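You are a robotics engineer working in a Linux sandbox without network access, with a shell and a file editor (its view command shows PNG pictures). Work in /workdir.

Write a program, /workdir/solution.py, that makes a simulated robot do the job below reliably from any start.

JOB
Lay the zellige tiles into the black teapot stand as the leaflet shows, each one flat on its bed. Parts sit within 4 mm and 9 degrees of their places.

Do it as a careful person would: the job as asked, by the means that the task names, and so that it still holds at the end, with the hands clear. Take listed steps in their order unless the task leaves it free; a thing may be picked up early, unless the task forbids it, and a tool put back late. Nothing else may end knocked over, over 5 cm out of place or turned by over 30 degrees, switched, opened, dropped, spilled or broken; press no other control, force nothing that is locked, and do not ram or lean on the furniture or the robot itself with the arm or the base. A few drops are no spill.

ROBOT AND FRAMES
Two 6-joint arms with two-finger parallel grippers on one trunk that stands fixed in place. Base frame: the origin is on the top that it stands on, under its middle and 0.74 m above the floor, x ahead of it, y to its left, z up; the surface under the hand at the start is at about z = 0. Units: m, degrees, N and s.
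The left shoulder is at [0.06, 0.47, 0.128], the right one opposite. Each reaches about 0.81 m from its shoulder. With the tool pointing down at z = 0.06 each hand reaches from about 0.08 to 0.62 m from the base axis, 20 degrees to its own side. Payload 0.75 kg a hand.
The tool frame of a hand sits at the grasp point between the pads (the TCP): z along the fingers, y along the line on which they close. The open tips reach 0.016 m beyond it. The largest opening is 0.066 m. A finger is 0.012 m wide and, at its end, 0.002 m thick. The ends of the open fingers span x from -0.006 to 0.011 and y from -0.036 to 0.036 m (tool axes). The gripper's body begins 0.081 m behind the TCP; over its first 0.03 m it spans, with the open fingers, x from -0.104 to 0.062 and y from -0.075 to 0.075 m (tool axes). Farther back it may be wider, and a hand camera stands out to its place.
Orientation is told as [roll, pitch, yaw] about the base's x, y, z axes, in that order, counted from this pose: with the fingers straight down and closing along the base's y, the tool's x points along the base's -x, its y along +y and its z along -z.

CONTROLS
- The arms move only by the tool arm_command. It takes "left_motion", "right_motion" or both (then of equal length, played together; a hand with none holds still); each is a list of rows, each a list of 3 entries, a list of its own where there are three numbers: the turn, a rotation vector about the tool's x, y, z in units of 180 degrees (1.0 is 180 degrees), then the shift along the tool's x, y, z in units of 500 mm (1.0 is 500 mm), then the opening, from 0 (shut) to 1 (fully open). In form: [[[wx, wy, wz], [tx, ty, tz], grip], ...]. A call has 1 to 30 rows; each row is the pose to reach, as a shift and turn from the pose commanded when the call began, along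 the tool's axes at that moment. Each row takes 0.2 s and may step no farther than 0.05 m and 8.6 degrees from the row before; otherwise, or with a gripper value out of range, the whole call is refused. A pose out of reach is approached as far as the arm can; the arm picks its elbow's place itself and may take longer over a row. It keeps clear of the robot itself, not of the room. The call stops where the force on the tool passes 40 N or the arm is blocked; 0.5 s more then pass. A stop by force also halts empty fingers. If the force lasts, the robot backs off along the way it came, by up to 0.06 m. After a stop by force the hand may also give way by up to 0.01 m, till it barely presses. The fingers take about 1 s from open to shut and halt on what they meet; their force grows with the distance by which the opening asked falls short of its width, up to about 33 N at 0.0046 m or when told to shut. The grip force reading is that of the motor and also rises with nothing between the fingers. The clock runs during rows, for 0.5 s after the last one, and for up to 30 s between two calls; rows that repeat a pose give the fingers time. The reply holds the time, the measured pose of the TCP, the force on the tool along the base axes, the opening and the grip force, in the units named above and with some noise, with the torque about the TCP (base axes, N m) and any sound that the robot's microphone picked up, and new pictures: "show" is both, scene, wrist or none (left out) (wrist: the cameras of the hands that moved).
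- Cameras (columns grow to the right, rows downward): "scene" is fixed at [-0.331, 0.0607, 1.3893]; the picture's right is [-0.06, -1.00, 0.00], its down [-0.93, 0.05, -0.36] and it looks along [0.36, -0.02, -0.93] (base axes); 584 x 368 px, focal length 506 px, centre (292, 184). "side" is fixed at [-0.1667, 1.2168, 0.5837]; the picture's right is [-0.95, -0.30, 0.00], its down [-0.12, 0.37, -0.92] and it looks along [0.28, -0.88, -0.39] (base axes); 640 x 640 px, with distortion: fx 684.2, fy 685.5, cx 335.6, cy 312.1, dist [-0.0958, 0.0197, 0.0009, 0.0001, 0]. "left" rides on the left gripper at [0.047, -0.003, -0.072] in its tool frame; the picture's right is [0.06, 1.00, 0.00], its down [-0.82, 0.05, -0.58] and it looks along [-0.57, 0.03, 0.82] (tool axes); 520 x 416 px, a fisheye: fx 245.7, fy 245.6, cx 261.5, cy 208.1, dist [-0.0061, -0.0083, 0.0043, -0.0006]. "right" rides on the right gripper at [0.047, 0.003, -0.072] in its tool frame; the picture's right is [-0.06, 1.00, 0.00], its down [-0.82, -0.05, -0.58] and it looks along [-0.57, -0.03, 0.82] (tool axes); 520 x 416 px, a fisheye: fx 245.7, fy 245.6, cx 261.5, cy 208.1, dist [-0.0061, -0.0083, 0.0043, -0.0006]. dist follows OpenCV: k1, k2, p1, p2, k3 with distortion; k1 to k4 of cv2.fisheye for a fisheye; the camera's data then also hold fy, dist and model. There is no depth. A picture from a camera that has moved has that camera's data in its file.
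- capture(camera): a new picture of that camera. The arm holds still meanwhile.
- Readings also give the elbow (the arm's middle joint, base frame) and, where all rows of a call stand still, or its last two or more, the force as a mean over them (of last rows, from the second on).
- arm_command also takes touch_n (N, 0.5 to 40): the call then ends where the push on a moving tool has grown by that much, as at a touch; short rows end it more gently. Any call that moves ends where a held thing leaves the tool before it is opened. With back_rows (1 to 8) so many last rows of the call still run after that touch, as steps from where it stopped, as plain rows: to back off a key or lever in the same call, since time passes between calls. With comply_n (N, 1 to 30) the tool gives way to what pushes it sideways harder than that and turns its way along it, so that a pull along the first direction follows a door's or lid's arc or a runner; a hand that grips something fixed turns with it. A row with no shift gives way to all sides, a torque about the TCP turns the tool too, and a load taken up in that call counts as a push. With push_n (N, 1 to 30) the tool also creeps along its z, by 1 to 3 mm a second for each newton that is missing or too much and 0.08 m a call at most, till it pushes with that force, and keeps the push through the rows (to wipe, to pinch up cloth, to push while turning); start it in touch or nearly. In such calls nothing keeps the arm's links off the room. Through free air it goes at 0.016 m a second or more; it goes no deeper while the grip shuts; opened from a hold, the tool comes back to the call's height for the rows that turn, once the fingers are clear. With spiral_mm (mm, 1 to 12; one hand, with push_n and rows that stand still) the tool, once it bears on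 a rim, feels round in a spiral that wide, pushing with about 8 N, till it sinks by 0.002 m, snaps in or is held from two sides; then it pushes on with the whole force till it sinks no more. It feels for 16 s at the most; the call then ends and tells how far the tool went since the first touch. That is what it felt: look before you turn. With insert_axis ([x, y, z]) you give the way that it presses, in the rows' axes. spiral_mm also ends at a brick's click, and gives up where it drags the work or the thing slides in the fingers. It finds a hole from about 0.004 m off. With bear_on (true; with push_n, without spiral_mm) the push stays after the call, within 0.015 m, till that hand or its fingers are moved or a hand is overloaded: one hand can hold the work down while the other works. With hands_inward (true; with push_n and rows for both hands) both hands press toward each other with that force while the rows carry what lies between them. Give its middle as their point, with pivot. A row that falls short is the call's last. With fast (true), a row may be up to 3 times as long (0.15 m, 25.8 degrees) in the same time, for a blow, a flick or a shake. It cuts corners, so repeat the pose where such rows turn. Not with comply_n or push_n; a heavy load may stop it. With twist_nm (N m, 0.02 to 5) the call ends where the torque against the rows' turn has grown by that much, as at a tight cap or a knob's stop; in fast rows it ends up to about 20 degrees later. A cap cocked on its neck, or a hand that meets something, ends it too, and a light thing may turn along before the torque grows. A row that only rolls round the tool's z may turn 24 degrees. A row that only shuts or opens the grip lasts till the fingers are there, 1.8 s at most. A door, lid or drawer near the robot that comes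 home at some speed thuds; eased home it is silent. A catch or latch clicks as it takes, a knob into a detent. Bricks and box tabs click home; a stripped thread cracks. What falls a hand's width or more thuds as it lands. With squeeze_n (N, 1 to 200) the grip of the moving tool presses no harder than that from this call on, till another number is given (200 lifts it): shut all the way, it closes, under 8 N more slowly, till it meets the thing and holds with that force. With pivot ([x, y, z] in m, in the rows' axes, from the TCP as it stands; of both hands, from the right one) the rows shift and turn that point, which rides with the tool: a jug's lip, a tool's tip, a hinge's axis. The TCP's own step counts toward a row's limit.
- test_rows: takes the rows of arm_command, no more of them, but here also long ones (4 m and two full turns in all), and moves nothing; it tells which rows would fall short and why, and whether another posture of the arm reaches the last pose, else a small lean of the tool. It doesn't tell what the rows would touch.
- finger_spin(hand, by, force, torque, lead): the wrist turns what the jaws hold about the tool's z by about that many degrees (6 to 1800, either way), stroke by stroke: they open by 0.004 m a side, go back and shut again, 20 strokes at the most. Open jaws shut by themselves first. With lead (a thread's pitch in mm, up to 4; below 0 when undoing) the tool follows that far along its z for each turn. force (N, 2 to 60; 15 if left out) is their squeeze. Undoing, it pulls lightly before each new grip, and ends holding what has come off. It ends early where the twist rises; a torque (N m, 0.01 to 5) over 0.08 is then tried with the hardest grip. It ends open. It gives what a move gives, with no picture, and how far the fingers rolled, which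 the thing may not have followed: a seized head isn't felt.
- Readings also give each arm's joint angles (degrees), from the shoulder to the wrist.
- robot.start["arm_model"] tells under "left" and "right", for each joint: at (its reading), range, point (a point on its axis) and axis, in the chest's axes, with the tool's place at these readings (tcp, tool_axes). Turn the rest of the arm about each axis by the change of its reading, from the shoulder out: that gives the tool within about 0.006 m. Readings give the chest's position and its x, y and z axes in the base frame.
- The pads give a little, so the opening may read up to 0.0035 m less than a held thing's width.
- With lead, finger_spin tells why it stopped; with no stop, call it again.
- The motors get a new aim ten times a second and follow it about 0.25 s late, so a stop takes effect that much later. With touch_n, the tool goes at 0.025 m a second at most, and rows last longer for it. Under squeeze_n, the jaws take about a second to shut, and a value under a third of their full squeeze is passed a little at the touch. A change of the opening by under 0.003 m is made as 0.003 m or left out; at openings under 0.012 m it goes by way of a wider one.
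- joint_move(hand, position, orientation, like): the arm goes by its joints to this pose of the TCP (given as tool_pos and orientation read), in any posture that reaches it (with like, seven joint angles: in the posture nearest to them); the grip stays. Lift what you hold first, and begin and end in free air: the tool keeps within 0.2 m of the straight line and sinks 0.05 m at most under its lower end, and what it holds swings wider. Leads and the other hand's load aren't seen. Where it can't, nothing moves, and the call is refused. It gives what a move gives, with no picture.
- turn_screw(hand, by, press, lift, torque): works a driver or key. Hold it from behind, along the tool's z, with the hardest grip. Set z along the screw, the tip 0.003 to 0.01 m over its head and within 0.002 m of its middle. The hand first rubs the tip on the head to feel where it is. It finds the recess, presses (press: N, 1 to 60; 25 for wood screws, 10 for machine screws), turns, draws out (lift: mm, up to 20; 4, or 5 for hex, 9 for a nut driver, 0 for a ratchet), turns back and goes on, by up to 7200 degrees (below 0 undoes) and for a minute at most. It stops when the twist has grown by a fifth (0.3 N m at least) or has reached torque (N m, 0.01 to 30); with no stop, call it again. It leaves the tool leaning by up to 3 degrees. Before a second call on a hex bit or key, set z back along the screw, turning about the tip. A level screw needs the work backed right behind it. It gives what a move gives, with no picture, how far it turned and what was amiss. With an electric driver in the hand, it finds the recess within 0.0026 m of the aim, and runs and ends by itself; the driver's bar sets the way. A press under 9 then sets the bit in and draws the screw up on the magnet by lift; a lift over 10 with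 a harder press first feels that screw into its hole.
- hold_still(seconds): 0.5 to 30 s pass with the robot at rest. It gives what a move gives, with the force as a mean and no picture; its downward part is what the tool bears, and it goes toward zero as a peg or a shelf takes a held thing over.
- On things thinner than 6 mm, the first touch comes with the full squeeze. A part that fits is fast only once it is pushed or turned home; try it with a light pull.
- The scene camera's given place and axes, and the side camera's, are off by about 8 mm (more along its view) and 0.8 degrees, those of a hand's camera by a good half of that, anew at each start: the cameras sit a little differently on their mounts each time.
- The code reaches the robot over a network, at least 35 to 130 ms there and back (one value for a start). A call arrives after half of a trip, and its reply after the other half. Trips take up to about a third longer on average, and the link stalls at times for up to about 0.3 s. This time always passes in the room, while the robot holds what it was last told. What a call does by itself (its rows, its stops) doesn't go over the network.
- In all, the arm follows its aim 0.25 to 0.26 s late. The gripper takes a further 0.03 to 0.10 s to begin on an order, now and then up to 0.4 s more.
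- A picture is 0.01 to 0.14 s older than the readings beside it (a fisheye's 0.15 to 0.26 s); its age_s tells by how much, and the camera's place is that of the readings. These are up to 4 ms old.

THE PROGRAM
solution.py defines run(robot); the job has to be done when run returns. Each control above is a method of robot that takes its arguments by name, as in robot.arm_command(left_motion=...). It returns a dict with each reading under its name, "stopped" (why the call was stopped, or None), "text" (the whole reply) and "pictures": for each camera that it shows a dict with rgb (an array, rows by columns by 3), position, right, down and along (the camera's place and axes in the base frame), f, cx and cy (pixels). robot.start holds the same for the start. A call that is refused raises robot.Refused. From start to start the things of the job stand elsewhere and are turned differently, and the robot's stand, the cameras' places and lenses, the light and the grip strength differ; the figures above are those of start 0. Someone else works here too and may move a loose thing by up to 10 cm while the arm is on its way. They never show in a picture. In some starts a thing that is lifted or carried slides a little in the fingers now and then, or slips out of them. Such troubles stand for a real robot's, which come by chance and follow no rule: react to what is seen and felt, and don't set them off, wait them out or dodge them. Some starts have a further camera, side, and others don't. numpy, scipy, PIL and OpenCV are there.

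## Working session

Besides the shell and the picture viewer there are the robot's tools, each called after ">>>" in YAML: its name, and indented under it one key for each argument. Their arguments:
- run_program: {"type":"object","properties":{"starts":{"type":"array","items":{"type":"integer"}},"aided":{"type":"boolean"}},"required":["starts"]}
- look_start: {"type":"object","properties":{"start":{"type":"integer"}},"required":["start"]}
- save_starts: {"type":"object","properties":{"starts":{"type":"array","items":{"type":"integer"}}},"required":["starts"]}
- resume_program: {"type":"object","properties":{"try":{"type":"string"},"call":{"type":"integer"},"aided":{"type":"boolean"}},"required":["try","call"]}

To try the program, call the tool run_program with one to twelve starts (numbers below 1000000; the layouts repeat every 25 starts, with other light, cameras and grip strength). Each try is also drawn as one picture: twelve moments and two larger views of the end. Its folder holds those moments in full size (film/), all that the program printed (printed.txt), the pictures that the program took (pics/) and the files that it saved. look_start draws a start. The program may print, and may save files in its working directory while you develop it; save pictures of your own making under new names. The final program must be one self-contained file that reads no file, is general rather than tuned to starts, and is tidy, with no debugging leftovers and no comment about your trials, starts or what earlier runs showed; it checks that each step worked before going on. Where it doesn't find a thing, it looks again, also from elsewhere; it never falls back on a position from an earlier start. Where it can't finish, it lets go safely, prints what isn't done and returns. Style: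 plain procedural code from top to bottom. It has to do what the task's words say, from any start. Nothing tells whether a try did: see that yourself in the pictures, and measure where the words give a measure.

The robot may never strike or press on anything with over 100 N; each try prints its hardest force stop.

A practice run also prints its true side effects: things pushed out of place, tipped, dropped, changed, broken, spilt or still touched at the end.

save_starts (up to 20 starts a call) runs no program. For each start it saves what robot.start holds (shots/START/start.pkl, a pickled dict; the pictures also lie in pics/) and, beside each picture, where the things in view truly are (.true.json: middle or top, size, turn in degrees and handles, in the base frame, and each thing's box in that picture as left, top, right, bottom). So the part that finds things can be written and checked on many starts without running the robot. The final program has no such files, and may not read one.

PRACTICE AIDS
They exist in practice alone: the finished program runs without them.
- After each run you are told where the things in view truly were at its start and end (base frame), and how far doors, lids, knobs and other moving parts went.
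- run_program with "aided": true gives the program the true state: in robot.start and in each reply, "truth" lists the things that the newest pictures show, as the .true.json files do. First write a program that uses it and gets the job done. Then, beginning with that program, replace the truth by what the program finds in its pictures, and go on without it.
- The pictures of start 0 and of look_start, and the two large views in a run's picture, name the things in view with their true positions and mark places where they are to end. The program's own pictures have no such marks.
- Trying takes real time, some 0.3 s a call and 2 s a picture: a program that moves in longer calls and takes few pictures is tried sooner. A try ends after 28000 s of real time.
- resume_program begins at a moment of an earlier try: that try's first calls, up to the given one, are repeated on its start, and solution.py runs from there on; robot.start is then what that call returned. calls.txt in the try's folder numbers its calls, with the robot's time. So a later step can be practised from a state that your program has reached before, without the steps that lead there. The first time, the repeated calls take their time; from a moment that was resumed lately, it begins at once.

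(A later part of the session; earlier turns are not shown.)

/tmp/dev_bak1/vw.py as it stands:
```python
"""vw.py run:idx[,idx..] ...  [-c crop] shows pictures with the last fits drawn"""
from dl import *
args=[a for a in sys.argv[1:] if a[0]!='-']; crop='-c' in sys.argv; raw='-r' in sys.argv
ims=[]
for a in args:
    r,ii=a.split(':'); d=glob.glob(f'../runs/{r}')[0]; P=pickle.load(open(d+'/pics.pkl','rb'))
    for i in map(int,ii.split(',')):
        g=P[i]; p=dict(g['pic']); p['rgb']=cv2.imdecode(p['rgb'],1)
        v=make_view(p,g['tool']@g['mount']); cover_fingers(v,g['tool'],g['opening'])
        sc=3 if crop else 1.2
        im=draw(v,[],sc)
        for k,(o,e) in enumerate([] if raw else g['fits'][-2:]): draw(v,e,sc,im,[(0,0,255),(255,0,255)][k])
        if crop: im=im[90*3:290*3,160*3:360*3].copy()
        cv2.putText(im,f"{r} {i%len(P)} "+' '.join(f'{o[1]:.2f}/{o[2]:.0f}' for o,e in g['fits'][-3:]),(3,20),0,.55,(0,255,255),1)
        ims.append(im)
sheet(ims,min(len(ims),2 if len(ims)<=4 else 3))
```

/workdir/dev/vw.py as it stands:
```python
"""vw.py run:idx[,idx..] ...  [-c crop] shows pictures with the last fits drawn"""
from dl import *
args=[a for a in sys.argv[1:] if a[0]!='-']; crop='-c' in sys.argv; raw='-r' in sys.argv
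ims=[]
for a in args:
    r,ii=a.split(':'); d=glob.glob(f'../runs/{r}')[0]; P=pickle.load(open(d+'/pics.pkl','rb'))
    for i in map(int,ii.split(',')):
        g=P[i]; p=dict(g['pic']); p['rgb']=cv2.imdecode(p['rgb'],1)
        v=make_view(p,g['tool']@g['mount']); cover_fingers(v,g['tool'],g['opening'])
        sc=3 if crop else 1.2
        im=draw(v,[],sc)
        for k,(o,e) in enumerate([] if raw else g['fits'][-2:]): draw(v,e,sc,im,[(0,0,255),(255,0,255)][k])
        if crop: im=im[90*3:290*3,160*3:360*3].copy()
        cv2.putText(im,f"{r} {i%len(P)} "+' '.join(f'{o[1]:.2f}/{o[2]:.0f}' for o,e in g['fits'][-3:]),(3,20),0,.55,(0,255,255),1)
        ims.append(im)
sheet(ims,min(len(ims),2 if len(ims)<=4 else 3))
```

>>> run_program:
  starts: [30,38,43,59,56,33]
  aided: true

```text
start 30: the program ran to its end; ended at 2651 s after 1666 calls; force stops 0; side effects: none; picture: runs/026_start30/film.png
truly, at the start (base frame, m): teapot stand middle [0.257, 0.133, 0.013], turned -86.0 degrees; star tile middle [0.047, -0.268, 0.008], turned 65.0 degrees; petal tile middle [0.358, 0.598, 0.008], turned 150.0 degrees; diamond tile middle [0.403, -0.022, 0.008], turned 164.0 degrees; diamond tile middle [0.414, 0.196, 0.008], turned 89.0 degrees; petal tile middle [0.061, 0.132, 0.008], turned 64.0 degrees; diamond tile middle [0.369, -0.178, 0.008], turned 62.0 degrees; diamond tile middle [0.432, -0.279, 0.008], turned -172.0 degrees; diamond tile middle [0.162, 0.287, 0.008], turned -23.0 degrees; petal tile middle [0.176, -0.304, 0.008], turned 150.0 degrees; diamond tile middle [0.416, 0.117, 0.008], turned 2.0 degrees; petal tile middle [0.486, 0.519, 0.008], turned -44.0 degrees; diamond tile middle [0.445, -0.152, 0.008], turned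 -16.0 degrees; diamond tile middle [0.243, -0.163, 0.008], turned -130.0 degrees; petal tile middle [0.175, -0.048, 0.008], turned -87.0 degrees; petal tile middle [0.287, -0.082, 0.008], turned -85.0 degrees
truly, at the end (base frame, m): teapot stand middle [0.257, 0.133, 0.013], turned -86.0 degrees; star tile middle [0.257, 0.133, 0.025], turned 48.0 degrees; petal tile middle [0.237, 0.175, 0.025], turned 116.0 degrees; diamond tile middle [0.403, -0.022, 0.008], turned 164.0 degrees; diamond tile middle [0.201, 0.129, 0.033], turned -170.0 degrees; petal tile middle [0.212, 0.15, 0.025], turned 162.0 degrees; diamond tile middle [0.369, -0.178, 0.008], turned 62.0 degrees; diamond tile middle [0.432, -0.279, 0.008], turned -172.0 degrees; diamond tile middle [0.302, 0.093, 0.025], turned -40.0 degrees; petal tile middle [0.273, 0.177, 0.025], turned 71.0 degrees; diamond tile middle [0.212, 0.173, 0.025], turned -41.0 degrees; petal tile middle [0.279, 0.09, 0.025], turned -64.0 degrees; diamond tile middle [0.445, -0.152, 0.008], turned -16.0 degrees; diamond tile middle [0.243, -0.163, 0.008], turned -130.0 degrees; petal tile middle [0.302, 0.117, 0.025], turned -19.0 degrees; petal tile middle [0.299, 0.153, 0.025], turned 27.0 degrees
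laid 11 cpu 333 setbacks 30

start 38: the program ran to its end; ended at 2612 s after 1631 calls; force stops 0; side effects: none; picture: runs/026_start38/film.png
truly, at the start (base frame, m): teapot stand middle [0.333, -0.002, 0.013], turned -73.0 degrees; star tile middle [0.142, 0.1, 0.008], turned 68.0 degrees; petal tile middle [0.247, 0.256, 0.008], turned -106.0 degrees; diamond tile middle [0.152, 0.306, 0.008], turned 28.0 degrees; diamond tile middle [0.324, 0.256, 0.008], turned 13.0 degrees; petal tile middle [0.076, 0.18, 0.008], turned -164.0 degrees; diamond tile middle [0.358, -0.35, 0.008], turned -107.0 degrees; diamond tile middle [0.079, -0.345, 0.008], turned 152.0 degrees; diamond tile middle [0.466, 0.225, 0.008], turned 27.0 degrees; petal tile middle [0.13, -0.003, 0.008], turned 107.0 degrees; diamond tile middle [0.184, 0.212, 0.008], turned 165.0 degrees; petal tile middle [0.548, 0.407, 0.008], turned 126.0 degrees; diamond tile middle [0.319, -0.184, 0.008], turned -174.0 degrees; diamond tile middle [0.194, -0.322, 0.008], turned -115.0 degrees; petal tile middle [0.3, -0.322, 0.008], turned -28.0 degrees; petal tile middle [0.226, -0.198, 0.008], turned -79.0 degrees
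truly, at the end (base frame, m): teapot stand middle [0.377, -0.073, 0.013], turned -73.0 degrees; star tile middle [0.377, -0.073, 0.025], turned 17.0 degrees; petal tile middle [0.347, -0.036, 0.025], turned 128.0 degrees; diamond tile middle [0.152, 0.306, 0.008], turned 28.0 degrees; diamond tile middle [0.324, 0.256, 0.008], turned 13.0 degrees; petal tile middle [0.373, -0.119, 0.025], turned -95.0 degrees; diamond tile middle [0.321, -0.09, 0.025], turned -163.0 degrees; diamond tile middle [0.079, -0.345, 0.008], turned 152.0 degrees; diamond tile middle [0.466, 0.225, 0.008], turned 27.0 degrees; petal tile middle [0.424, -0.077, 0.025], turned -5.0 degrees; diamond tile middle [0.184, 0.212, 0.008], turned 165.0 degrees; petal tile middle [0.407, -0.109, 0.025], turned -49.0 degrees; diamond tile middle [0.323, -0.177, 0.008], turned -59.0 degrees; diamond tile middle [0.35, -0.125, 0.025], turned 63.0 degrees; petal tile middle [0.38, -0.027, 0.025], turned 84.0 degrees; petal tile middle [0.341, -0.102, 0.025], turned -140.0 degrees
laid 11 cpu 312 setbacks 33

start 43: the program ran to its end; ended at 2295 s after 1497 calls; force stops 0; side effects: none; picture: runs/026_start43/film.png
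truly, at the start (base frame, m): teapot stand middle [0.268, 0.041, 0.013], turned 89.0 degrees; star tile middle [0.553, -0.219, 0.008], turned 76.0 degrees; petal tile middle [0.117, 0.348, 0.008], turned 144.0 degrees; diamond tile middle [0.515, 0.481, 0.008], turned 158.0 degrees; diamond tile middle [0.373, 0.425, 0.008], turned 40.0 degrees; petal tile middle [0.386, 0.252, 0.008], turned 28.0 degrees; diamond tile middle [0.466, -0.24, 0.008], turned 151.0 degrees; diamond tile middle [0.432, 0.022, 0.008], turned -151.0 degrees; diamond tile middle [0.28, 0.321, 0.008], turned -127.0 degrees; petal tile middle [0.237, -0.212, 0.008], turned -137.0 degrees; diamond tile middle [0.233, 0.462, 0.008], turned 106.0 degrees; petal tile middle [0.218, 0.279, 0.008], turned -6.0 degrees; diamond tile middle [0.436, -0.455, 0.008], turned 96.0 degrees; diamond tile middle [0.267, -0.362, 0.008], turned 106.0 degrees; petal tile middle [0.365, -0.177, 0.008], turned 134.0 degrees; petal tile middle [0.301, -0.183, 0.008], turned 39.0 degrees
truly, at the end (base frame, m): teapot stand middle [0.268, 0.041, 0.013], turned 89.0 degrees; star tile middle [0.267, 0.042, 0.025], turned 136.0 degrees; petal tile middle [0.312, 0.058, 0.025], turned 21.0 degrees; diamond tile middle [0.268, 0.099, 0.025], turned 87.0 degrees; diamond tile middle [0.228, 0.084, 0.025], turned -46.0 degrees; petal tile middle [0.286, 0.085, 0.025], turned 67.0 degrees; diamond tile middle [0.214, 0.04, 0.035], turned 176.0 degrees; diamond tile middle [0.432, 0.022, 0.008], turned -151.0 degrees; diamond tile middle [0.309, -0.001, 0.025], turned 134.0 degrees; petal tile middle [0.25, -0.001, 0.025], turned -113.0 degrees; diamond tile middle [0.233, 0.462, 0.008], turned 106.0 degrees;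 petal tile middle [0.286, -0.002, 0.025], turned -69.0 degrees; diamond tile middle [0.227, -0.001, 0.025], turned -136.0 degrees; diamond tile middle [0.267, -0.019, 0.025], turned 89.0 degrees; petal tile middle [0.31, 0.025, 0.025], turned -22.0 degrees; petal tile middle [0.224, 0.023, 0.025], turned -157.0 degrees
laid 14 cpu 299 setbacks 33

start 59: the program ran to its end; ended at 2495 s after 1592 calls; force stops 0; side effects: none; picture: runs/026_start59/film.png
truly, at the start (base frame, m): teapot stand middle [0.285, 0.1, 0.013], turned -90.0 degrees; star tile middle [0.144, -0.149, 0.008], turned 141.0 degrees; petal tile middle [0.377, 0.601, 0.008], turned -104.0 degrees; diamond tile middle [0.127, 0.161, 0.008], turned -41.0 degrees; diamond tile middle [0.308, 0.248, 0.008], turned -131.0 degrees; petal tile middle [0.387, 0.27, 0.008], turned -140.0 degrees; diamond tile middle [0.332, -0.364, 0.008], turned 164.0 degrees; diamond tile middle [0.464, 0.183, 0.008], turned -16.0 degrees; diamond tile middle [0.131, 0.303, 0.008], turned -56.0 degrees; petal tile middle [0.244, -0.087, 0.008], turned -118.0 degrees; diamond tile middle [0.565, 0.45, 0.008], turned -98.0 degrees; petal tile middle [0.416, 0.347, 0.008], turned -167.0 degrees; diamond tile middle [0.35, -0.045, 0.008], turned -9.0 degrees; diamond tile middle [0.26, -0.269, 0.008], turned 86.0 degrees; petal tile middle [0.087, -0.243, 0.008], turned 138.0 degrees; petal tile middle [0.333, -0.287, 0.008], turned -147.0 degrees
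truly, at the end (base frame, m): teapot stand middle [0.285, 0.1, 0.013], turned -90.0 degrees; star tile middle [0.284, 0.101, 0.025], turned 48.0 degrees; petal tile middle [0.306, 0.059, 0.025], turned -67.0 degrees; diamond tile middle [0.226, 0.101, 0.025], turned -1.0 degrees; diamond tile middle [0.243, 0.141, 0.025], turned 135.0 degrees; petal tile middle [0.241, 0.12, 0.025], turned 158.0 degrees; diamond tile middle [0.286, 0.042, 0.025], turned -90.0 degrees; diamond tile middle [0.464, 0.183, 0.008], turned -16.0 degrees; diamond tile middle [0.284, 0.157, 0.025], turned -90.0 degrees; petal tile middle [0.266, 0.056, 0.025], turned -114.0 degrees; diamond tile middle [0.565, 0.45, 0.008], turned -98.0 degrees; petal tile middle [0.266, 0.144, 0.025], turned 113.0 degrees; diamond tile middle [0.35, -0.045, 0.008], turned -9.0 degrees; diamond tile middle [0.327, -0.145, 0.01], turned 70.0 degrees; petal tile middle [0.33, 0.082, 0.025], turned -26.0 degrees; petal tile middle [0.242, 0.08, 0.025], turned -163.0 degrees
laid 13 cpu 253 setbacks 8

start 56: the program ran to its end; ended at 3124 s after 1921 calls; force stops 0; side effects: none; picture: runs/026_start56/film.png
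truly, at the start (base frame, m): teapot stand middle [0.29, -0.104, 0.013], turned -91.0 degrees; star tile middle [0.094, -0.18, 0.008], turned 38.0 degrees; petal tile middle [0.287, 0.292, 0.008], turned 104.0 degrees; diamond tile middle [0.116, 0.142, 0.008], turned 78.0 degrees; diamond tile middle [0.466, 0.291, 0.008], turned 115.0 degrees; petal tile middle [0.279, 0.095, 0.008], turned -85.0 degrees; diamond tile middle [0.262, -0.467, 0.008], turned -32.0 degrees; diamond tile middle [0.169, -0.265, 0.008], turned 139.0 degrees; diamond tile middle [0.445, -0.111, 0.008], turned 15.0 degrees; petal tile middle [0.441, -0.48, 0.008], turned -98.0 degrees; diamond tile middle [0.401, 0.187, 0.008], turned 172.0 degrees; petal tile middle [0.104, 0.327, 0.008], turned 108.0 degrees; diamond tile middle [0.354, -0.288, 0.008], turned 148.0 degrees; diamond tile middle [0.103, -0.313, 0.008], turned 94.0 degrees; petal tile middle [0.22, -0.585, 0.008], turned -58.0 degrees; petal tile middle [0.258, -0.32, 0.008], turned 127.0 degrees
truly, at the end (base frame, m): teapot stand middle [0.29, -0.104, 0.013], turned -91.0 degrees; star tile middle [0.289, -0.104, 0.025], turned -1.0 degrees; petal tile middle [0.272, -0.061, 0.025], turned 111.0 degrees; diamond tile middle [0.116, 0.142, 0.008], turned 78.0 degrees; diamond tile middle [0.314, 0.151, 0.008], turned 176.0 degrees; petal tile middle [0.247, -0.085, 0.025], turned 157.0 degrees; diamond tile middle [0.332, -0.064, 0.025], turned 44.0 degrees; diamond tile middle [0.261, -0.225, 0.008], turned -179.0 degrees; diamond tile middle [0.314, -0.365, 0.01], turned 156.0 degrees; petal tile middle [0.272, -0.148, 0.025], turned -113.0 degrees; diamond tile middle [0.289, -0.044, 0.025], turned -90.0 degrees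; petal tile middle [0.307, -0.149, 0.025], turned -68.0 degrees; diamond tile middle [0.248, -0.145, 0.025], turned -136.0 degrees; diamond tile middle [0.103, -0.313, 0.008], turned 94.0 degrees; petal tile middle [0.309, -0.06, 0.025], turned 67.0 degrees; petal tile middle [0.334, -0.087, 0.025], turned 21.0 degrees
laid 12 cpu 312 setbacks 11

start 33: the program ran to its end; ended at 2178 s after 1375 calls; force stops 0; side effects: none; picture: runs/026_start33/film.png
truly, at the start (base frame, m): teapot stand middle [0.285, -0.1, 0.013], turned -90.0 degrees; star tile middle [0.232, -0.443, 0.008], turned 175.0 degrees; petal tile middle [0.062, 0.247, 0.008], turned 136.0 degrees; diamond tile middle [0.34, 0.104, 0.008], turned 173.0 degrees; diamond tile middle [0.262, -0.278, 0.008], turned 58.0 degrees; petal tile middle [0.225, 0.084, 0.008], turned 174.0 degrees; diamond tile middle [0.195, -0.332, 0.008], turned -97.0 degrees; diamond tile middle [0.476, -0.484, 0.008], turned -172.0 degrees; diamond tile middle [0.475, 0.162, 0.008], turned -101.0 degrees; petal tile middle [0.191, -0.565, 0.008], turned -114.0 degrees; diamond tile middle [0.284, 0.165, 0.008], turned -76.0 degrees; petal tile middle [0.189, 0.149, 0.008], turned -168.0 degrees; diamond tile middle [0.245, -0.349, 0.008], turned 98.0 degrees; diamond tile middle [0.041, -0.321, 0.008], turned -82.0 degrees; petal tile middle [0.442, -0.268, 0.008], turned -152.0 degrees; petal tile middle [0.435, -0.326, 0.008], turned -172.0 degrees
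truly, at the end (base frame, m): teapot stand middle [0.285, -0.1, 0.013], turned -90.0 degrees; star tile middle [0.285, -0.099, 0.025], turned -91.0 degrees; petal tile middle [0.266, -0.056, 0.025], turned 113.0 degrees; diamond tile middle [0.34, 0.104, 0.008], turned 173.0 degrees; diamond tile middle [0.284, -0.043, 0.025], turned 90.0 degrees; petal tile middle [0.242, -0.082, 0.025], turned 157.0 degrees; diamond tile middle [0.284, -0.158, 0.025], turned -85.0 degrees; diamond tile middle [0.476, -0.484, 0.008], turned -172.0 degrees; diamond tile middle [0.475, 0.162, 0.008], turned -101.0 degrees; petal tile middle [0.265, -0.143, 0.025], turned -111.0 degrees; diamond tile middle [0.284, 0.165, 0.008], turned -76.0 degrees; petal tile middle [0.301, -0.144, 0.025], turned -63.0 degrees; diamond tile middle [0.305, -0.275, 0.01], turned 109.0 degrees; diamond tile middle [0.041, -0.321, 0.008], turned -82.0 degrees; petal tile middle [0.303, -0.056, 0.025], turned 68.0 degrees; petal tile middle [0.33, -0.082, 0.025], turned 23.0 degrees
laid 11 cpu 199 setbacks 12
```

```bash
cd /workdir/dev; python ev.py '026_*' | sed 's/Setback: the //; s/white tile//' | awk '{l=$0; k=l; gsub(/[-0-9.]+/,"",k); if(k==p1||k==p2){n++; if(n>4) next} else n=0; p2=p1; p1=k; print substr(l,1,420)}'
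```

```text
== 026_start30

    !c90 star tile is not where it was.
INJ star r 116 | p37 r96 t0 9639/0.96 (T0 e2) | p43 r95 t0 9889/0.83 (T0 e2) F[0.0 w 50 tool 0 slant 0] o50.8
    !c226 blue tile is not where it was.
INJ blue r 55 | p62 r49 t16 4091/0.95 (T30 e1) | p68 r49 t21 4642/0.96 (T30 e1) F[3.3 w 22 tool 23 slant 1] o21.5 o21.2
INJ blue r 95 | p100 r149 t179 1641/0.63 (T0 e48) | p106 r149 t176 2386/0.42 (T0 e49) F[33.9 w 44 tool 36 slant 140] o43.2 | p112 r175 t88 3301/0.89 (T0 e85) F[9.0 w 44 tool 30 slant 58] o43.5
INJ green r 58 | p131 r51 t46 4247/0.96 (T53 e2) | p137 r51 t46 4260/0.91 (T53 e1) F[17.5 w 44 tool 31 slant 16] o43.5
INJ green r 101 | p161 r138 t87 2085/0.89 (T0 e93) | p167 r138 t87 2921/0.81 (T0 e93) F[7.5 w 44 tool 42 slant 45] o43.5 o21.2
INJ white r 61 | p194 r75 t104 3311/0.64 (T110 e1) | p200 r75 t105 3768/0.72 (T110 e1) F[24.5 w 52 tool 37 slant 70] o49.9
INJ white r 75 | p225 r255 t60 2845/0.84 (T53 e180) | p231 r269 t8 2831/0.76 (T53 e196) F[15.9 w 52 tool 12 slant 20]
    !c1116 right hand cannot get at the .
    !c1134 left arm has no clear way. | p253 r238 t60 2821/0.87 (T53 e166) | p259 r270 t1 2915/0.78 (T53 e198) F[14.1 w 52 tool 36 slant 37]
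    !c1224 left hand cannot get at the .
    !c1239 left arm has no clear way. | p281 r237 t60 2817/0.87 (T53 e165) | p287 r273 t0 2888/0.77 (T53 e200) F[18.2 w 52 tool 24 slant 24]
    !c1329 left hand cannot get at the . | p293 r285 t1 3582/0.93 (T53 e212) F[None]
    !c1351  lies where the fingers cannot take it. | p299 r287 t0 3542/0.92 (T53 e214) F[None]
    !c1373  lies where the fingers cannot take it. | p305 r286 t0 3548/0.92 (T53 e213) F[None]
    !c1395  lies where the fingers cannot take it. | p311 r285 t0 3532/0.91 (T53 e212) F[None]
    !c1417  lies where the fingers cannot take it. | p317 r286 t0 3547/0.92 (T53 e213) F[None]
    !c1439  lies where the fingers cannot take it. | p323 r285 t0 3564/0.92 (T53 e212) F[None]
    !c1659  lies where the fingers cannot take it.
    !c1666 Not done; tiles that are not laid: 6 white
== 026_start33

    !c254 green tile is not where it was.
INJ green r 123 | p71 r128 t85 2419/0.81 (T0 e66) F[8.1 w 44 tool 30 slant 55] o43.3
INJ green r 100
    !c458 green tile is not where it was. | p100 r99 t0 4395/0.81 (T0 e1) F[0.5 w 22 tool 0 slant 0] o20.9
    !c559 right arm has no clear way.
INJ white r 65 | p130 r39 t0 2316/0.86 (T0 e1) | p136 r39 t1 3239/0.85 (T0 e2) F[0.1 w 20 tool 1 slant 1] o18.4
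INJ white r 63 | p160 r62 t36 2070/0.60 (T46 e1) | p166 r63 t44 2202/0.65 (T46 e2) F[None] PRESS 315 [ 2.5 4.5 0. 23.7 -61.9 -166. ] | p172 r61 t50 1873/0.50 (T58 e1) F[None] PRESS 315 [ -0.3 5.3 -0.2 29. -69.7 -162.9] | p178 r61 t60 1752/0.39 (T65 e2) F[46.1 w 16 tool 15 slant 90] o15.0 | p184 r159 t84 2861/0.93 (T90 e1) F[28.4 w 16 tool 6 slant 90] o14.8 | p190 r165 t82 3003/0.92 (T90 e1) F[28.5 w 16 tool 8 slant 9
    !c1127  is not where it was.
    !c1143  is not where it was. | p231 r166 t84 3111/0.94 (T90 e1) F[29.4 w 16 tool 0 slant 90] o14.8 | p237 r175 t84 2629/0.90 (T90 e1) F[28.5 w 16 tool 6 slant 90] o14.8 | p243 r167 t84 3022/0.93 (T90 e1) F[29.4 w 16 tool 0 slant 90] o14.8 | p249 r176 t84 2634/0.90 (T90 e2) F[28.5 w 16 tool 6 slant 90] o14.8 | p255 r170 t82 3090/0.94 (T90 e1) F[29.7 w 16 tool 0 slant 90] o15.0
    !c1350  is not where it was.
    !c1369  is not where it was.
    !c1375 Not done; tiles that are not laid: 6 white
== 026_start38

    !c47 teapot stand could not be located.
INJ star r 9 | p42 r14 t0 8641/0.71 (T0 e1) F[0.0 w 50 tool 0 slant 0] o50.0
INJ blue r 53 | p66 r45 t34 3983/0.91 (T37 e0) | p72 r44 t34 4173/0.91 (T37 e1) F[2.8 w 22 tool 24 slant 19] o21.1
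INJ blue r 117 | p90 r115 t89 2197/0.91 (T90 e0) | p96 r115 t87 3256/0.92 (T90 e0) F[7.8 w 44 tool 36 slant 51] o43.3 o21.1 o21.1
INJ green r 48 | p138 r64 t4 4358/0.95 (T12 e1) | p144 r64 t2 4913/0.93 (T12 e1) F[0.6 w 22 tool 1 slant 2] o21.5 o21.1
INJ white r 119 | p170 r115 t29 1951/0.72 (T31 e1) F[16.6 w 52 tool 33 slant 20] o49.8
INJ white r 85 | p188 r93 t12 1890/0.62 (T0 e1) | p194 r93 t4 2809/0.76 (T0 e1) F[0.2 w 20 tool 3 slant 3] o18.4
INJ white r 102 | p212 r118 t0 2135/0.82 (T0 e1) | p218 r118 t3 2728/0.85 (T0 e1) F[None]
    !c1071  lies where the fingers cannot take it. | p225 r118 t2 2707/0.83 (T0 e1) F[None]
    !c1095  lies where the fingers cannot take it. | p232 r118 t0 2729/0.84 (T0 e1) F[None]
    !c1119  lies where the fingers cannot take it. | p239 r118 t1 2773/0.85 (T0 e1) F[None]
    !c1143  lies where the fingers cannot take it. | p246 r118 t0 2704/0.83 (T0 e1) F[None]
    !c1167  lies where the fingers cannot take it. | p253 r118 t2 2787/0.85 (T0 e1) F[None]
    !c1623  lies where the fingers cannot take it.
    !c1631 Not done; tiles that are not laid: 6 white
== 026_start43

INJ blue r 54 | p52 r46 t88 3568/0.88 (T90 e1) | p58 r45 t89 3632/0.74 (T90 e1) F[33.6 w 16 tool 24 slant 90] o14.9 | p64 r186 t87 3263/0.93 (T90 e1) F[14.7 w 44 tool 31 slant 57] o42.8 o21.1
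INJ blue r 49 | p87 r72 t3 4457/0.97 (T0 e0) | p93 r71 t1 4102/0.84 (T0 e1) F[0.6 w 22 tool 1 slant 0] o21.1
INJ green r 56 | p123 r84 t2 4238/0.97 (T0 e1) | p129 r83 t0 5133/0.92 (T0 e0) F[0.6 w 22 tool 0 slant 0] o21.1
INJ white r 56 | p183 r243 t60 2986/0.88 (T57 e189) | p189 r270 t3 2837/0.76 (T57 e216) F[14.3 w 52 tool 36 slant 39]
    !c897 left hand cannot get at the . | p195 r282 t1 3658/0.96 (T57 e228) F[None]
    !c922  lies where the fingers cannot take it. | p201 r282 t0 3623/0.95 (T57 e228) F[None]
    !c943  lies where the fingers cannot take it. | p207 r280 t0 3641/0.95 (T57 e226) F[None]
    !c965  lies where the fingers cannot take it. | p213 r278 t0 3622/0.94 (T57 e224) F[None]
    !c987  lies where the fingers cannot take it. | p219 r277 t0 3610/0.94 (T57 e223) F[None]
    !c1009  lies where the fingers cannot take it. | p225 r279 t0 3633/0.94 (T57 e225) F[None]
    !c1493  lies where the fingers cannot take it.
    !c1497 Not done; tiles that are not laid: 3 white
== 026_start56

    !c179 blue tile is not where it was.
INJ green r 123
INJ white r 119 | p100 r127 t89 1813/0.80 (T90 e1) | p106 r127 t84 2738/0.88 (T90 e1) F[31.2 w 16 tool 36 slant 90] o14.8 | p112 r175 t87 2655/0.92 (T90 e2) F[28.3 w 16 tool 3 slant 90] o14.8 | p118 r165 t85 2273/0.83 (T90 e1) F[28.3 w 16 tool 5 slant 90] o14.8 | p124 r165 t85 2263/0.82 (T90 e2) F[28.3 w 16 tool 5 slant 90] o14.8 | p130 r163 t85 2242/0.84 (T90 e1) F[28.3 w 16 tool 5 slant 90] o14.8 | p136 r165 t84 22
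INJ white r 100
INJ white r 113 | p217 r147 t86 2373/0.67 (T90 e2) F[28.3 w 16 tool 4 slant 90] o15.1 | p223 r312 t83 2860/0.92 (T90 e3) F[28.5 w 16 tool 7 slant 90] o14.8 | p229 r311 t83 2892/0.93 (T90 e3) F[28.5 w 16 tool 8 slant 90] o14.8 | p235 r315 t68 2879/0.93 (T75 e3) F[19.4 w 20 tool 27 slant 54] o19.0
    !c1288  is not where it was. | p252 r164 t87 2343/0.84 (T90 e1) F[28.8 w 16 tool 7 slant 90] o14.8 | p258 r166 t87 2283/0.84 (T90 e1) F[28.9 w 16 tool 18 slant 90] o14.8 | p264 r190 t85 2958/0.94 (T90 e1) F[28.4 w 16 tool 5 slant 90] o14.8 | p270 r190 t85 2949/0.92 (T90 e1) F[28.4 w 16 tool 5 slant 90] o14.8 | p276 r187 t82 2982/0.92 (T90 e1) F[28.6 w 16 tool 8 slant 90] o14.8 | p282 r188 t83 3051/0.94 (T90 e0) F
    !c1651 right arm has no clear way.
    !c1680  is not where it was. | p317 r191 t84 3038/0.95 (T90 e2) F[29.4 w 16 tool 0 slant 90] o14.8 | p323 r198 t82 3054/0.93 (T90 e1) F[29.2 w 16 tool 8 slant 90] o14.8 | p329 r220 t84 2597/0.90 (T90 e2) F[28.4 w 16 tool 6 slant 90] o14.8 | p335 r221 t61 2500/0.81 (T75 e2) F[6.8 w 20 tool 28 slant 32]
    !c1825 right arm did not get there: SLIP
    !c1844  is not where it was. | p346 r230 t83 3081/0.95 (T90 e2) F[29.6 w 16 tool 0 slant 90] o15.1 | p352 r260 t81 2737/0.90 (T90 e2) F[29.1 w 16 tool 9 slant 90] o14.8
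    !c1921 Not done; tiles that are not laid: 5 white
== 026_start59

INJ star r 123 | p28 r115 t51 6550/0.88 (T52 e2) F[1.4 w 50 tool 30 slant 22] o52.6
INJ blue r 54 | p52 r43 t87 4204/0.80 (T90 e1) F[15.1 w 44 tool 30 slant 57] o43.3 o21.0
INJ blue r 119 | p78 r90 t2 3125/0.96 (T0 e42) | p84 r90 t1 4751/0.91 (T0 e42) F[0.5 w 22 tool 1 slant 0] o21.0
INJ green r 30 | p114 r54 t120 3973/0.78 (T0 e35) F[42.1 w 16 tool 15 slant 90] o15.0 o21.0
INJ green r 100 | p135 r94 t2 4053/0.84 (T0 e0) | p141 r93 t1 5421/0.98 (T0 e1) F[0.5 w 22 tool 0 slant 0] o21.0
INJ white r 67 | p177 r64 t35 2157/0.59 (T40 e1) F[None] PRESS 180 [ 2.6 -1.2 -0.2 1.9 -5. -3.4] | p183 r61 t26 2122/0.66 (T35 e1) F[None] PRESS 180 [-1.3 -0.8 -0.5 1.8 -5.5 -5.1] | p198 r46 t0 4286/0.88 (T0 e1) F[None] PRESS 292 [-2.5 3.5 -0.3 1.9 0.8 1.7]
INJ white r 116 | p222 r139 t90 2392/0.78 (T90 e2) F[28.0 w 16 tool 0 slant 90] o14.9 | p228 r251 t80 2203/0.70 (T90 e4) F[28.7 w 16 tool 10 slant 90] o14.9 | p234 r250 t86 2279/0.76 (T90 e5) F[28.3 w 16 tool 4 slant 90] o14.9 | p240 r252 t87 2171/0.73 (T90 e4) F[28.2 w 16 tool 3 slant 90] o14.9 | p246 r252 t83 2202/0.71 (T90 e4) F[28.5 w 16 tool 7 slant 90] o14.9 | p252 r250 t86 2294/0.76 (T90 e4) F[28.3 w 16 tool 4
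    !c1592 Not done; tiles that are not laid: 4 white
```

```bash
cd /workdir/dev; grep -h "^setup" ../runs/026_start30/log.txt ../runs/026_start43/log.txt | cut -c1-260; grep -A12 "pic 225 " ../runs/026_start30/log.txt | grep -v SEATED | cut -c1-140;  grep -A9 "pic 183 " ../runs/026_start43/log.txt | grep -v SEATED| cut -c1-140; python vw.py -r 026_start30:220,224 026_start43:178,184
```

```text
setup [array([ 1. , -0.1,  0.4, -1.3, -0.1,  1.6]), array([ 1. ,  0. , -0.1, -2.3, -1.3,  1.4])] [258.6 132.4   0.    0.    0.    4.4] [522.6 159.4   0.    0.    0.    8. ]
setup [array([ 0.9, -0.3,  0.1, -1.6,  0.5, -3.9]), array([-0.5, -0.3, -0.1,  0.6,  0.5,  0.4])] [269.6  40.6   0.    0.    0.   -0.4] [547.6 111.6   0.    0.    0.   -8. ]
  pic 225 call 1091 t=1692 left tips [115.7 -14.   86.2] open 65.5
   stray white [24.8 35.1 30.9] r 253 tilt 60 score 2866 share 0.82 truth diam err [-177.8  -93.2   -2.1] tilt 53
   stray white [32.8 32.3 31.2] r 247 tilt 68 score 2640 share 0.81 truth diam err [-169.8  -96.1   -1.8] tilt 53
   stray white [23.1 34.5 28.8] r 255 tilt 60 score 2845 share 0.84 truth diam err [-179.5  -93.8   -4.2] tilt 53
 rescue white [30.  35.1]
  pic 226 call 1094 t=1703 left tips [ 34.4  76.8 159. ] open 65.5
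  NOTE call 1095 left hand would fall short row 4, 5, 6, 7, 8, 9, 10, 11, 12, 13 (row 4: the arm would meet the robot's body; short by 0.0 m
  pic 183 call 873 t=1319 left tips [138.1   5.4  88.8] open 65.4
   stray white [215.8  39.4  35. ] r 54 tilt 56 score 1701 share 0.54 truth diam err [ 0.2 -0.2 -0. ] tilt 57
   stray white [26.9 37.1 34.1] r 243 tilt 60 score 2986 share 0.88 truth diam err [-188.7   -2.5   -0.9] tilt 57
   stray white [29.9 35.4 32.2] r 240 tilt 60 score 2964 share 0.86 truth diam err [-185.6   -4.2   -2.8] tilt 57
 rescue white [33.5 35. ]
  pic 184 call 876 t=1330 left tips [ 36.   73.7 159. ] open 65.4
  NOTE call 877 left hand would fall short row 4, 5, 6, 7, 8, 9, 10, 11, 12, 13 (row 4: the arm would meet the robot's body; short by 0.0 m 
```

View /workdir/dev/v.png

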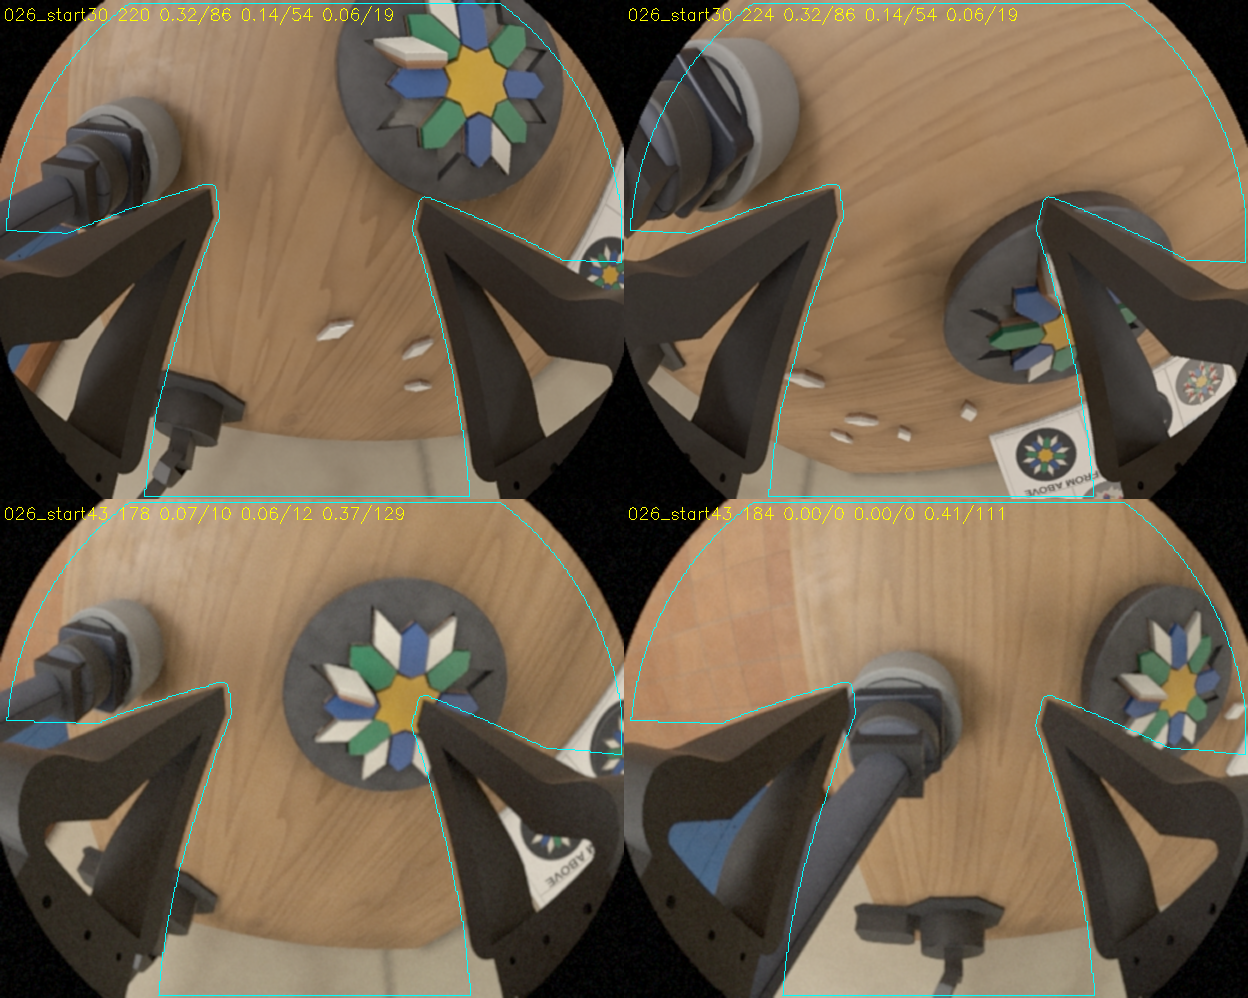

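```bash
cd /workdir/dev; grep -h "SEATED.*,t[1-9][0-9])" ../runs/02[56]*/log.txt | cut -c1-130 | sort -u | awk '{print}' | sort -k2,2n | head -50
```

```text
 SEATED 6 False blue 112 [-1.3  1.   0.4  0.6  0.5  0.8] 0.18 54 p(66.0,-18.2,-104d,z11,t90)
 SEATED 6 False blue 112 [-1.9  1.3  0.1 -0.7 -0.1  1.4] 0.16 52 p(66.0,-18.2,-104d,z11,t90)
 SEATED 6 False blue 292 [-1.5 -1.4  2.2  0.5  1.8  0.8] 0.10 38 p(-3.6,-11.4,-35d,z32,t37)
 SEATED 6 False blue 292 [-2.4 -1.1  0.4  0.   0.5  0.4] 0.10 38 p(-3.6,-11.4,-35d,z32,t37)
 SEATED 6 False blue 292 [-2.7  0.3  0.  -1.1 -0.1  0.3] 0.22 81 p(-5.4,9.7,88d,z28,t90)
 SEATED 6 False green 158 [ 0.9  0.6 -0.5  0.1 -0.1 -0.4] 0.05 19 p(15.5,-16.1,3d,z34,t12)
 SEATED 6 False green 158 [-0.8  0.6  0.3  0.   0.2 -0. ] 0.05 18 p(15.5,-16.1,3d,z34,t12)
 SEATED 6 False green 337 [ 0.8  0.1 -0.9 -0.5 -0.6  0.6] 0.04 15 p(2.0,-15.1,-56d,z32,t53)
 SEATED 6 False green 337 [-0.2 -0.   0.5  0.4  0.2 -0.3] 0.09 31 p(2.0,-15.1,-56d,z32,t53)
 SEATED 6 False star 0 [ 0. -0.  0.  0.  0.  0.] 0.00 0 s(64.0,-95.0,-2d,z25,t52)
 SEATED 6 False white 180 [ 0.2 -0.8 -0.8 -0.3  1.  -1.9] 0.26 35 d(-2.4,0.1,6d,z33,t53)
 SEATED 6 False white 180 [ 0.2 -0.9  1.9 -0.2  1.3 -1.6] 0.37 33 d(-2.4,0.1,6d,z33,t53)
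 SEATED 6 False white 180 [ 0.3 -1.3 -1.3  0.   0.5 -2.7] 0.31 27 d(-2.4,0.1,6d,z33,t53)
 SEATED 6 False white 180 [ 0.3 -1.4 -1.4  0.1  0.5 -2.5] 0.29 25 d(-2.4,0.1,6d,z33,t53)
 SEATED 6 False white 180 [ 2.6 -1.2 -0.2  1.9 -5.  -3.4] 0.59 248 d(5.5,0.0,-8d,z29,t40)
 SEATED 6 False white 180 [-0.  -1.8  0.3 -0.1  0.9 -2. ] 0.41 89 d(-4.5,1.9,-3d,z35,t57)
 SEATED 6 False white 180 [-0.2 -2.  -0.4 -0.7  1.1  0.9] 0.41 45 d(-2.4,0.1,6d,z33,t53)
 SEATED 6 False white 180 [-0.3 -1.3 -2.1 -0.1  2.5 -0.2] 0.32 86 d(-2.4,0.1,6d,z33,t53)
 SEATED 6 False white 180 [-0.3 -1.6  0.6  0.3  0.6 -3.8] 0.41 50 d(-4.5,1.9,-3d,z35,t57)
 SEATED 6 False white 180 [-0.4 -1.1  0.1 -0.   0.7 -4. ] 0.45 64 d(-4.5,1.9,-3d,z35,t57)
 SEATED 6 False white 180 [-0.4 -1.2 -0.3  0.   0.9 -2.5] 0.45 64 d(-4.5,1.9,-3d,z35,t57)
 SEATED 6 False white 180 [-0.4 -1.3  0.1 -0.1 -0.2 -3.2] 0.46 62 d(-4.5,1.9,-3d,z35,t57)
 SEATED 6 False white 180 [-0.4 -1.3 -0.1 -0.1  0.1 -3.3] 0.34 54 d(-4.5,1.9,-3d,z35,t57)
 SEATED 6 False white 180 [-0.5 -1.1 -0.2  0.2  0.9 -2. ] 0.49 66 d(-4.5,1.9,-3d,z35,t57)
 SEATED 6 False white 180 [-0.5 -1.3 -0.1  0.1  0.5 -3.6] 0.46 73 d(-4.5,1.9,-3d,z35,t57)
 SEATED 6 False white 180 [-0.5 -1.4 -0.1 -0.  -0.2 -3.4] 0.39 65 d(-4.5,1.9,-3d,z35,t57)
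 SEATED 6 False white 180 [-0.5 -1.5  0.3  0.  -0.2 -4.2] 0.42 71 d(-4.5,1.9,-3d,z35,t57)
 SEATED 6 False white 180 [-0.5 -2.1 -0.7 -0.8  1.   0.9] 0.45 49 d(-2.4,0.1,6d,z33,t53)
 SEATED 6 False white 180 [-0.5 -2.4  0.2 -0.3  0.7  0.8] 0.46 45 d(-2.4,0.1,6d,z33,t53)
 SEATED 6 False white 180 [-0.7 -2.3 -0.1 -0.8  1.1  0.7] 0.44 48 d(-2.4,0.1,6d,z33,t53)
 SEATED 6 False white 180 [-0.8 -1.1 -0.3 -0.1  0.5 -3.2] 0.36 64 d(-4.5,1.9,-3d,z35,t57)
 SEATED 6 False white 180 [-0.8 -1.2 -0.2  0.   0.  -3.9] 0.41 70 d(-4.5,1.9,-3d,z35,t57)
 SEATED 6 False white 180 [-0.8 -1.5  0.3  0.2  0.1 -4.5] 0.42 66 d(-4.5,1.9,-3d,z35,t57)
 SEATED 6 False white 180 [-0.9 -1.2  1.8 -0.6  1.   0.9] 0.32 42 d(-2.4,0.1,6d,z33,t53)
 SEATED 6 False white 180 [-0.9 -1.3 -0.3 -0.1  0.4 -3.1] 0.41 55 d(-4.5,1.9,-3d,z35,t57)
 SEATED 6 False white 180 [-1.  -1.1 -0.4  0.1  1.  -3.7] 0.38 52 d(-4.5,1.9,-3d,z35,t57)
 SEATED 6 False white 180 [-1.  -2.3 -0.9 -0.6  1.2  0.8] 0.47 50 d(-2.4,0.1,6d,z33,t53)
 SEATED 6 False white 180 [-1.1 -1.  -0.5 -0.1  0.5 -2.8] 0.46 66 d(-4.5,1.9,-3d,z35,t57)
 SEATED 6 False white 180 [-1.1 -1.1 -0.3  0.1  1.  -3. ] 0.45 64 d(-4.5,1.9,-3d,z35,t57)
 SEATED 6 False white 180 [-1.1 -1.4 -0.2  0.5  4.1 -1.4] 0.38 153 d(-2.4,0.1,6d,z33,t53)
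 SEATED 6 False white 180 [-1.1 -2.5 -0.5 -0.8  1.4  0.8] 0.49 49 d(-2.4,0.1,6d,z33,t53)
 SEATED 6 False white 180 [-1.1 -2.6 -0.7 -0.9  1.6  0.7] 0.46 49 d(-2.4,0.1,6d,z33,t53)
 SEATED 6 False white 180 [-1.1 -2.7  0.1 -0.4  0.7  0.7] 0.50 50 d(-2.4,0.1,6d,z33,t53)
 SEATED 6 False white 180 [-1.2 -1.1 -0.2 -0.1 -0.1 -4.1] 0.43 55 d(-4.5,1.9,-3d,z35,t57)
 SEATED 6 False white 180 [-1.2 -2.7 -0.3 -0.6  0.8  0.8] 0.47 49 d(-2.4,0.1,6d,z33,t53)
 SEATED 6 False white 180 [-1.2 -2.8  0.2 -0.7  0.9  0.6] 0.50 51 d(-2.4,0.1,6d,z33,t53)
 SEATED 6 False white 180 [-1.3 -0.8 -0.5  1.8 -5.5 -5.1] 0.61 249 d(1.5,0.0,-12d,z28,t35)
 SEATED 6 False white 180 [-1.3 -0.9 -1.1 -0.1  0.7 -3.7] 0.32 53 d(-4.5,1.9,-3d,z35,t57)
 SEATED 6 False white 180 [-1.3 -1.6 -1.1  0.1  2.  -0.6] 0.34 136 d(-2.4,0.1,6d,z33,t53)
 SEATED 6 False white 180 [-1.3 -2.8  0.4 -0.4  0.9  0.8] 0.45 50 d(-2.4,0.1,6d,z33,t53)
```

```bash
cd /workdir/dev; for n in 1 3 6; do for k in star blue green white; do echo -n "$n $k: "; grep -h "SEATED $n True $k" ../runs/026*/log.txt | sed 's/.*\] \([0-9.]*\) [0-9]* .*/\1/' | sort -n | awk '{a[NR]=$1} END{print NR, a[1],a[2],a[3],a[4],a[5], "med", a[int(NR/2)+1]}'; done; done; grep -h "SEATED [13] False" ../runs/026*/log.txt | cut -c1-130 | head; grep -h "SEATED 6 False.*z25,t0" ../runs/026*/log.txt | cut -c1-130 | head -5
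```

```text
1 star: 6 0.85 0.85 0.85 0.89 0.92 med 0.89
1 blue: 24 0.88 0.89 0.89 0.90 0.91 med 0.98
1 green: 24 0.79 0.90 0.91 0.92 0.92 med 0.98
1 white: 17 0.58 0.61 0.85 0.88 0.88 med 0.93
3 star: 29 0.86 0.88 0.89 0.90 0.90 med 0.93
3 blue: 97 0.75 0.76 0.77 0.77 0.78 med 0.90
3 green: 61 0.85 0.86 0.88 0.88 0.90 med 0.96
3 white: 14 0.95 0.97 0.97 0.97 0.97 med 0.99
6 star: 0      med 
6 blue: 2 0.75 0.75    med 0.75
6 green: 0      med 
6 white: 1 0.96     med 0.96
 SEATED 3 False blue 292 [-2.4  3.9  0.4  0.1  1.9  0.7] 0.99 165 p(-2.3,4.1,0d,z25,t0)
 SEATED 3 False blue 292 [-1.8  3.2  0.3  0.5  0.9  0.4] 0.92 160 p(-1.4,3.7,0d,z25,t0)
 SEATED 6 False star 0 [ 0.1 -0.7 -0.   0.1 -0.2 -2.2] 0.04 32 s(10.6,-6.4,4d,z25,t0)
 SEATED 6 False blue 292 [-2.5  3.5 -0.3  1.9  0.8  1.7] 0.80 315 p(-2.3,4.1,0d,z25,t0)
```

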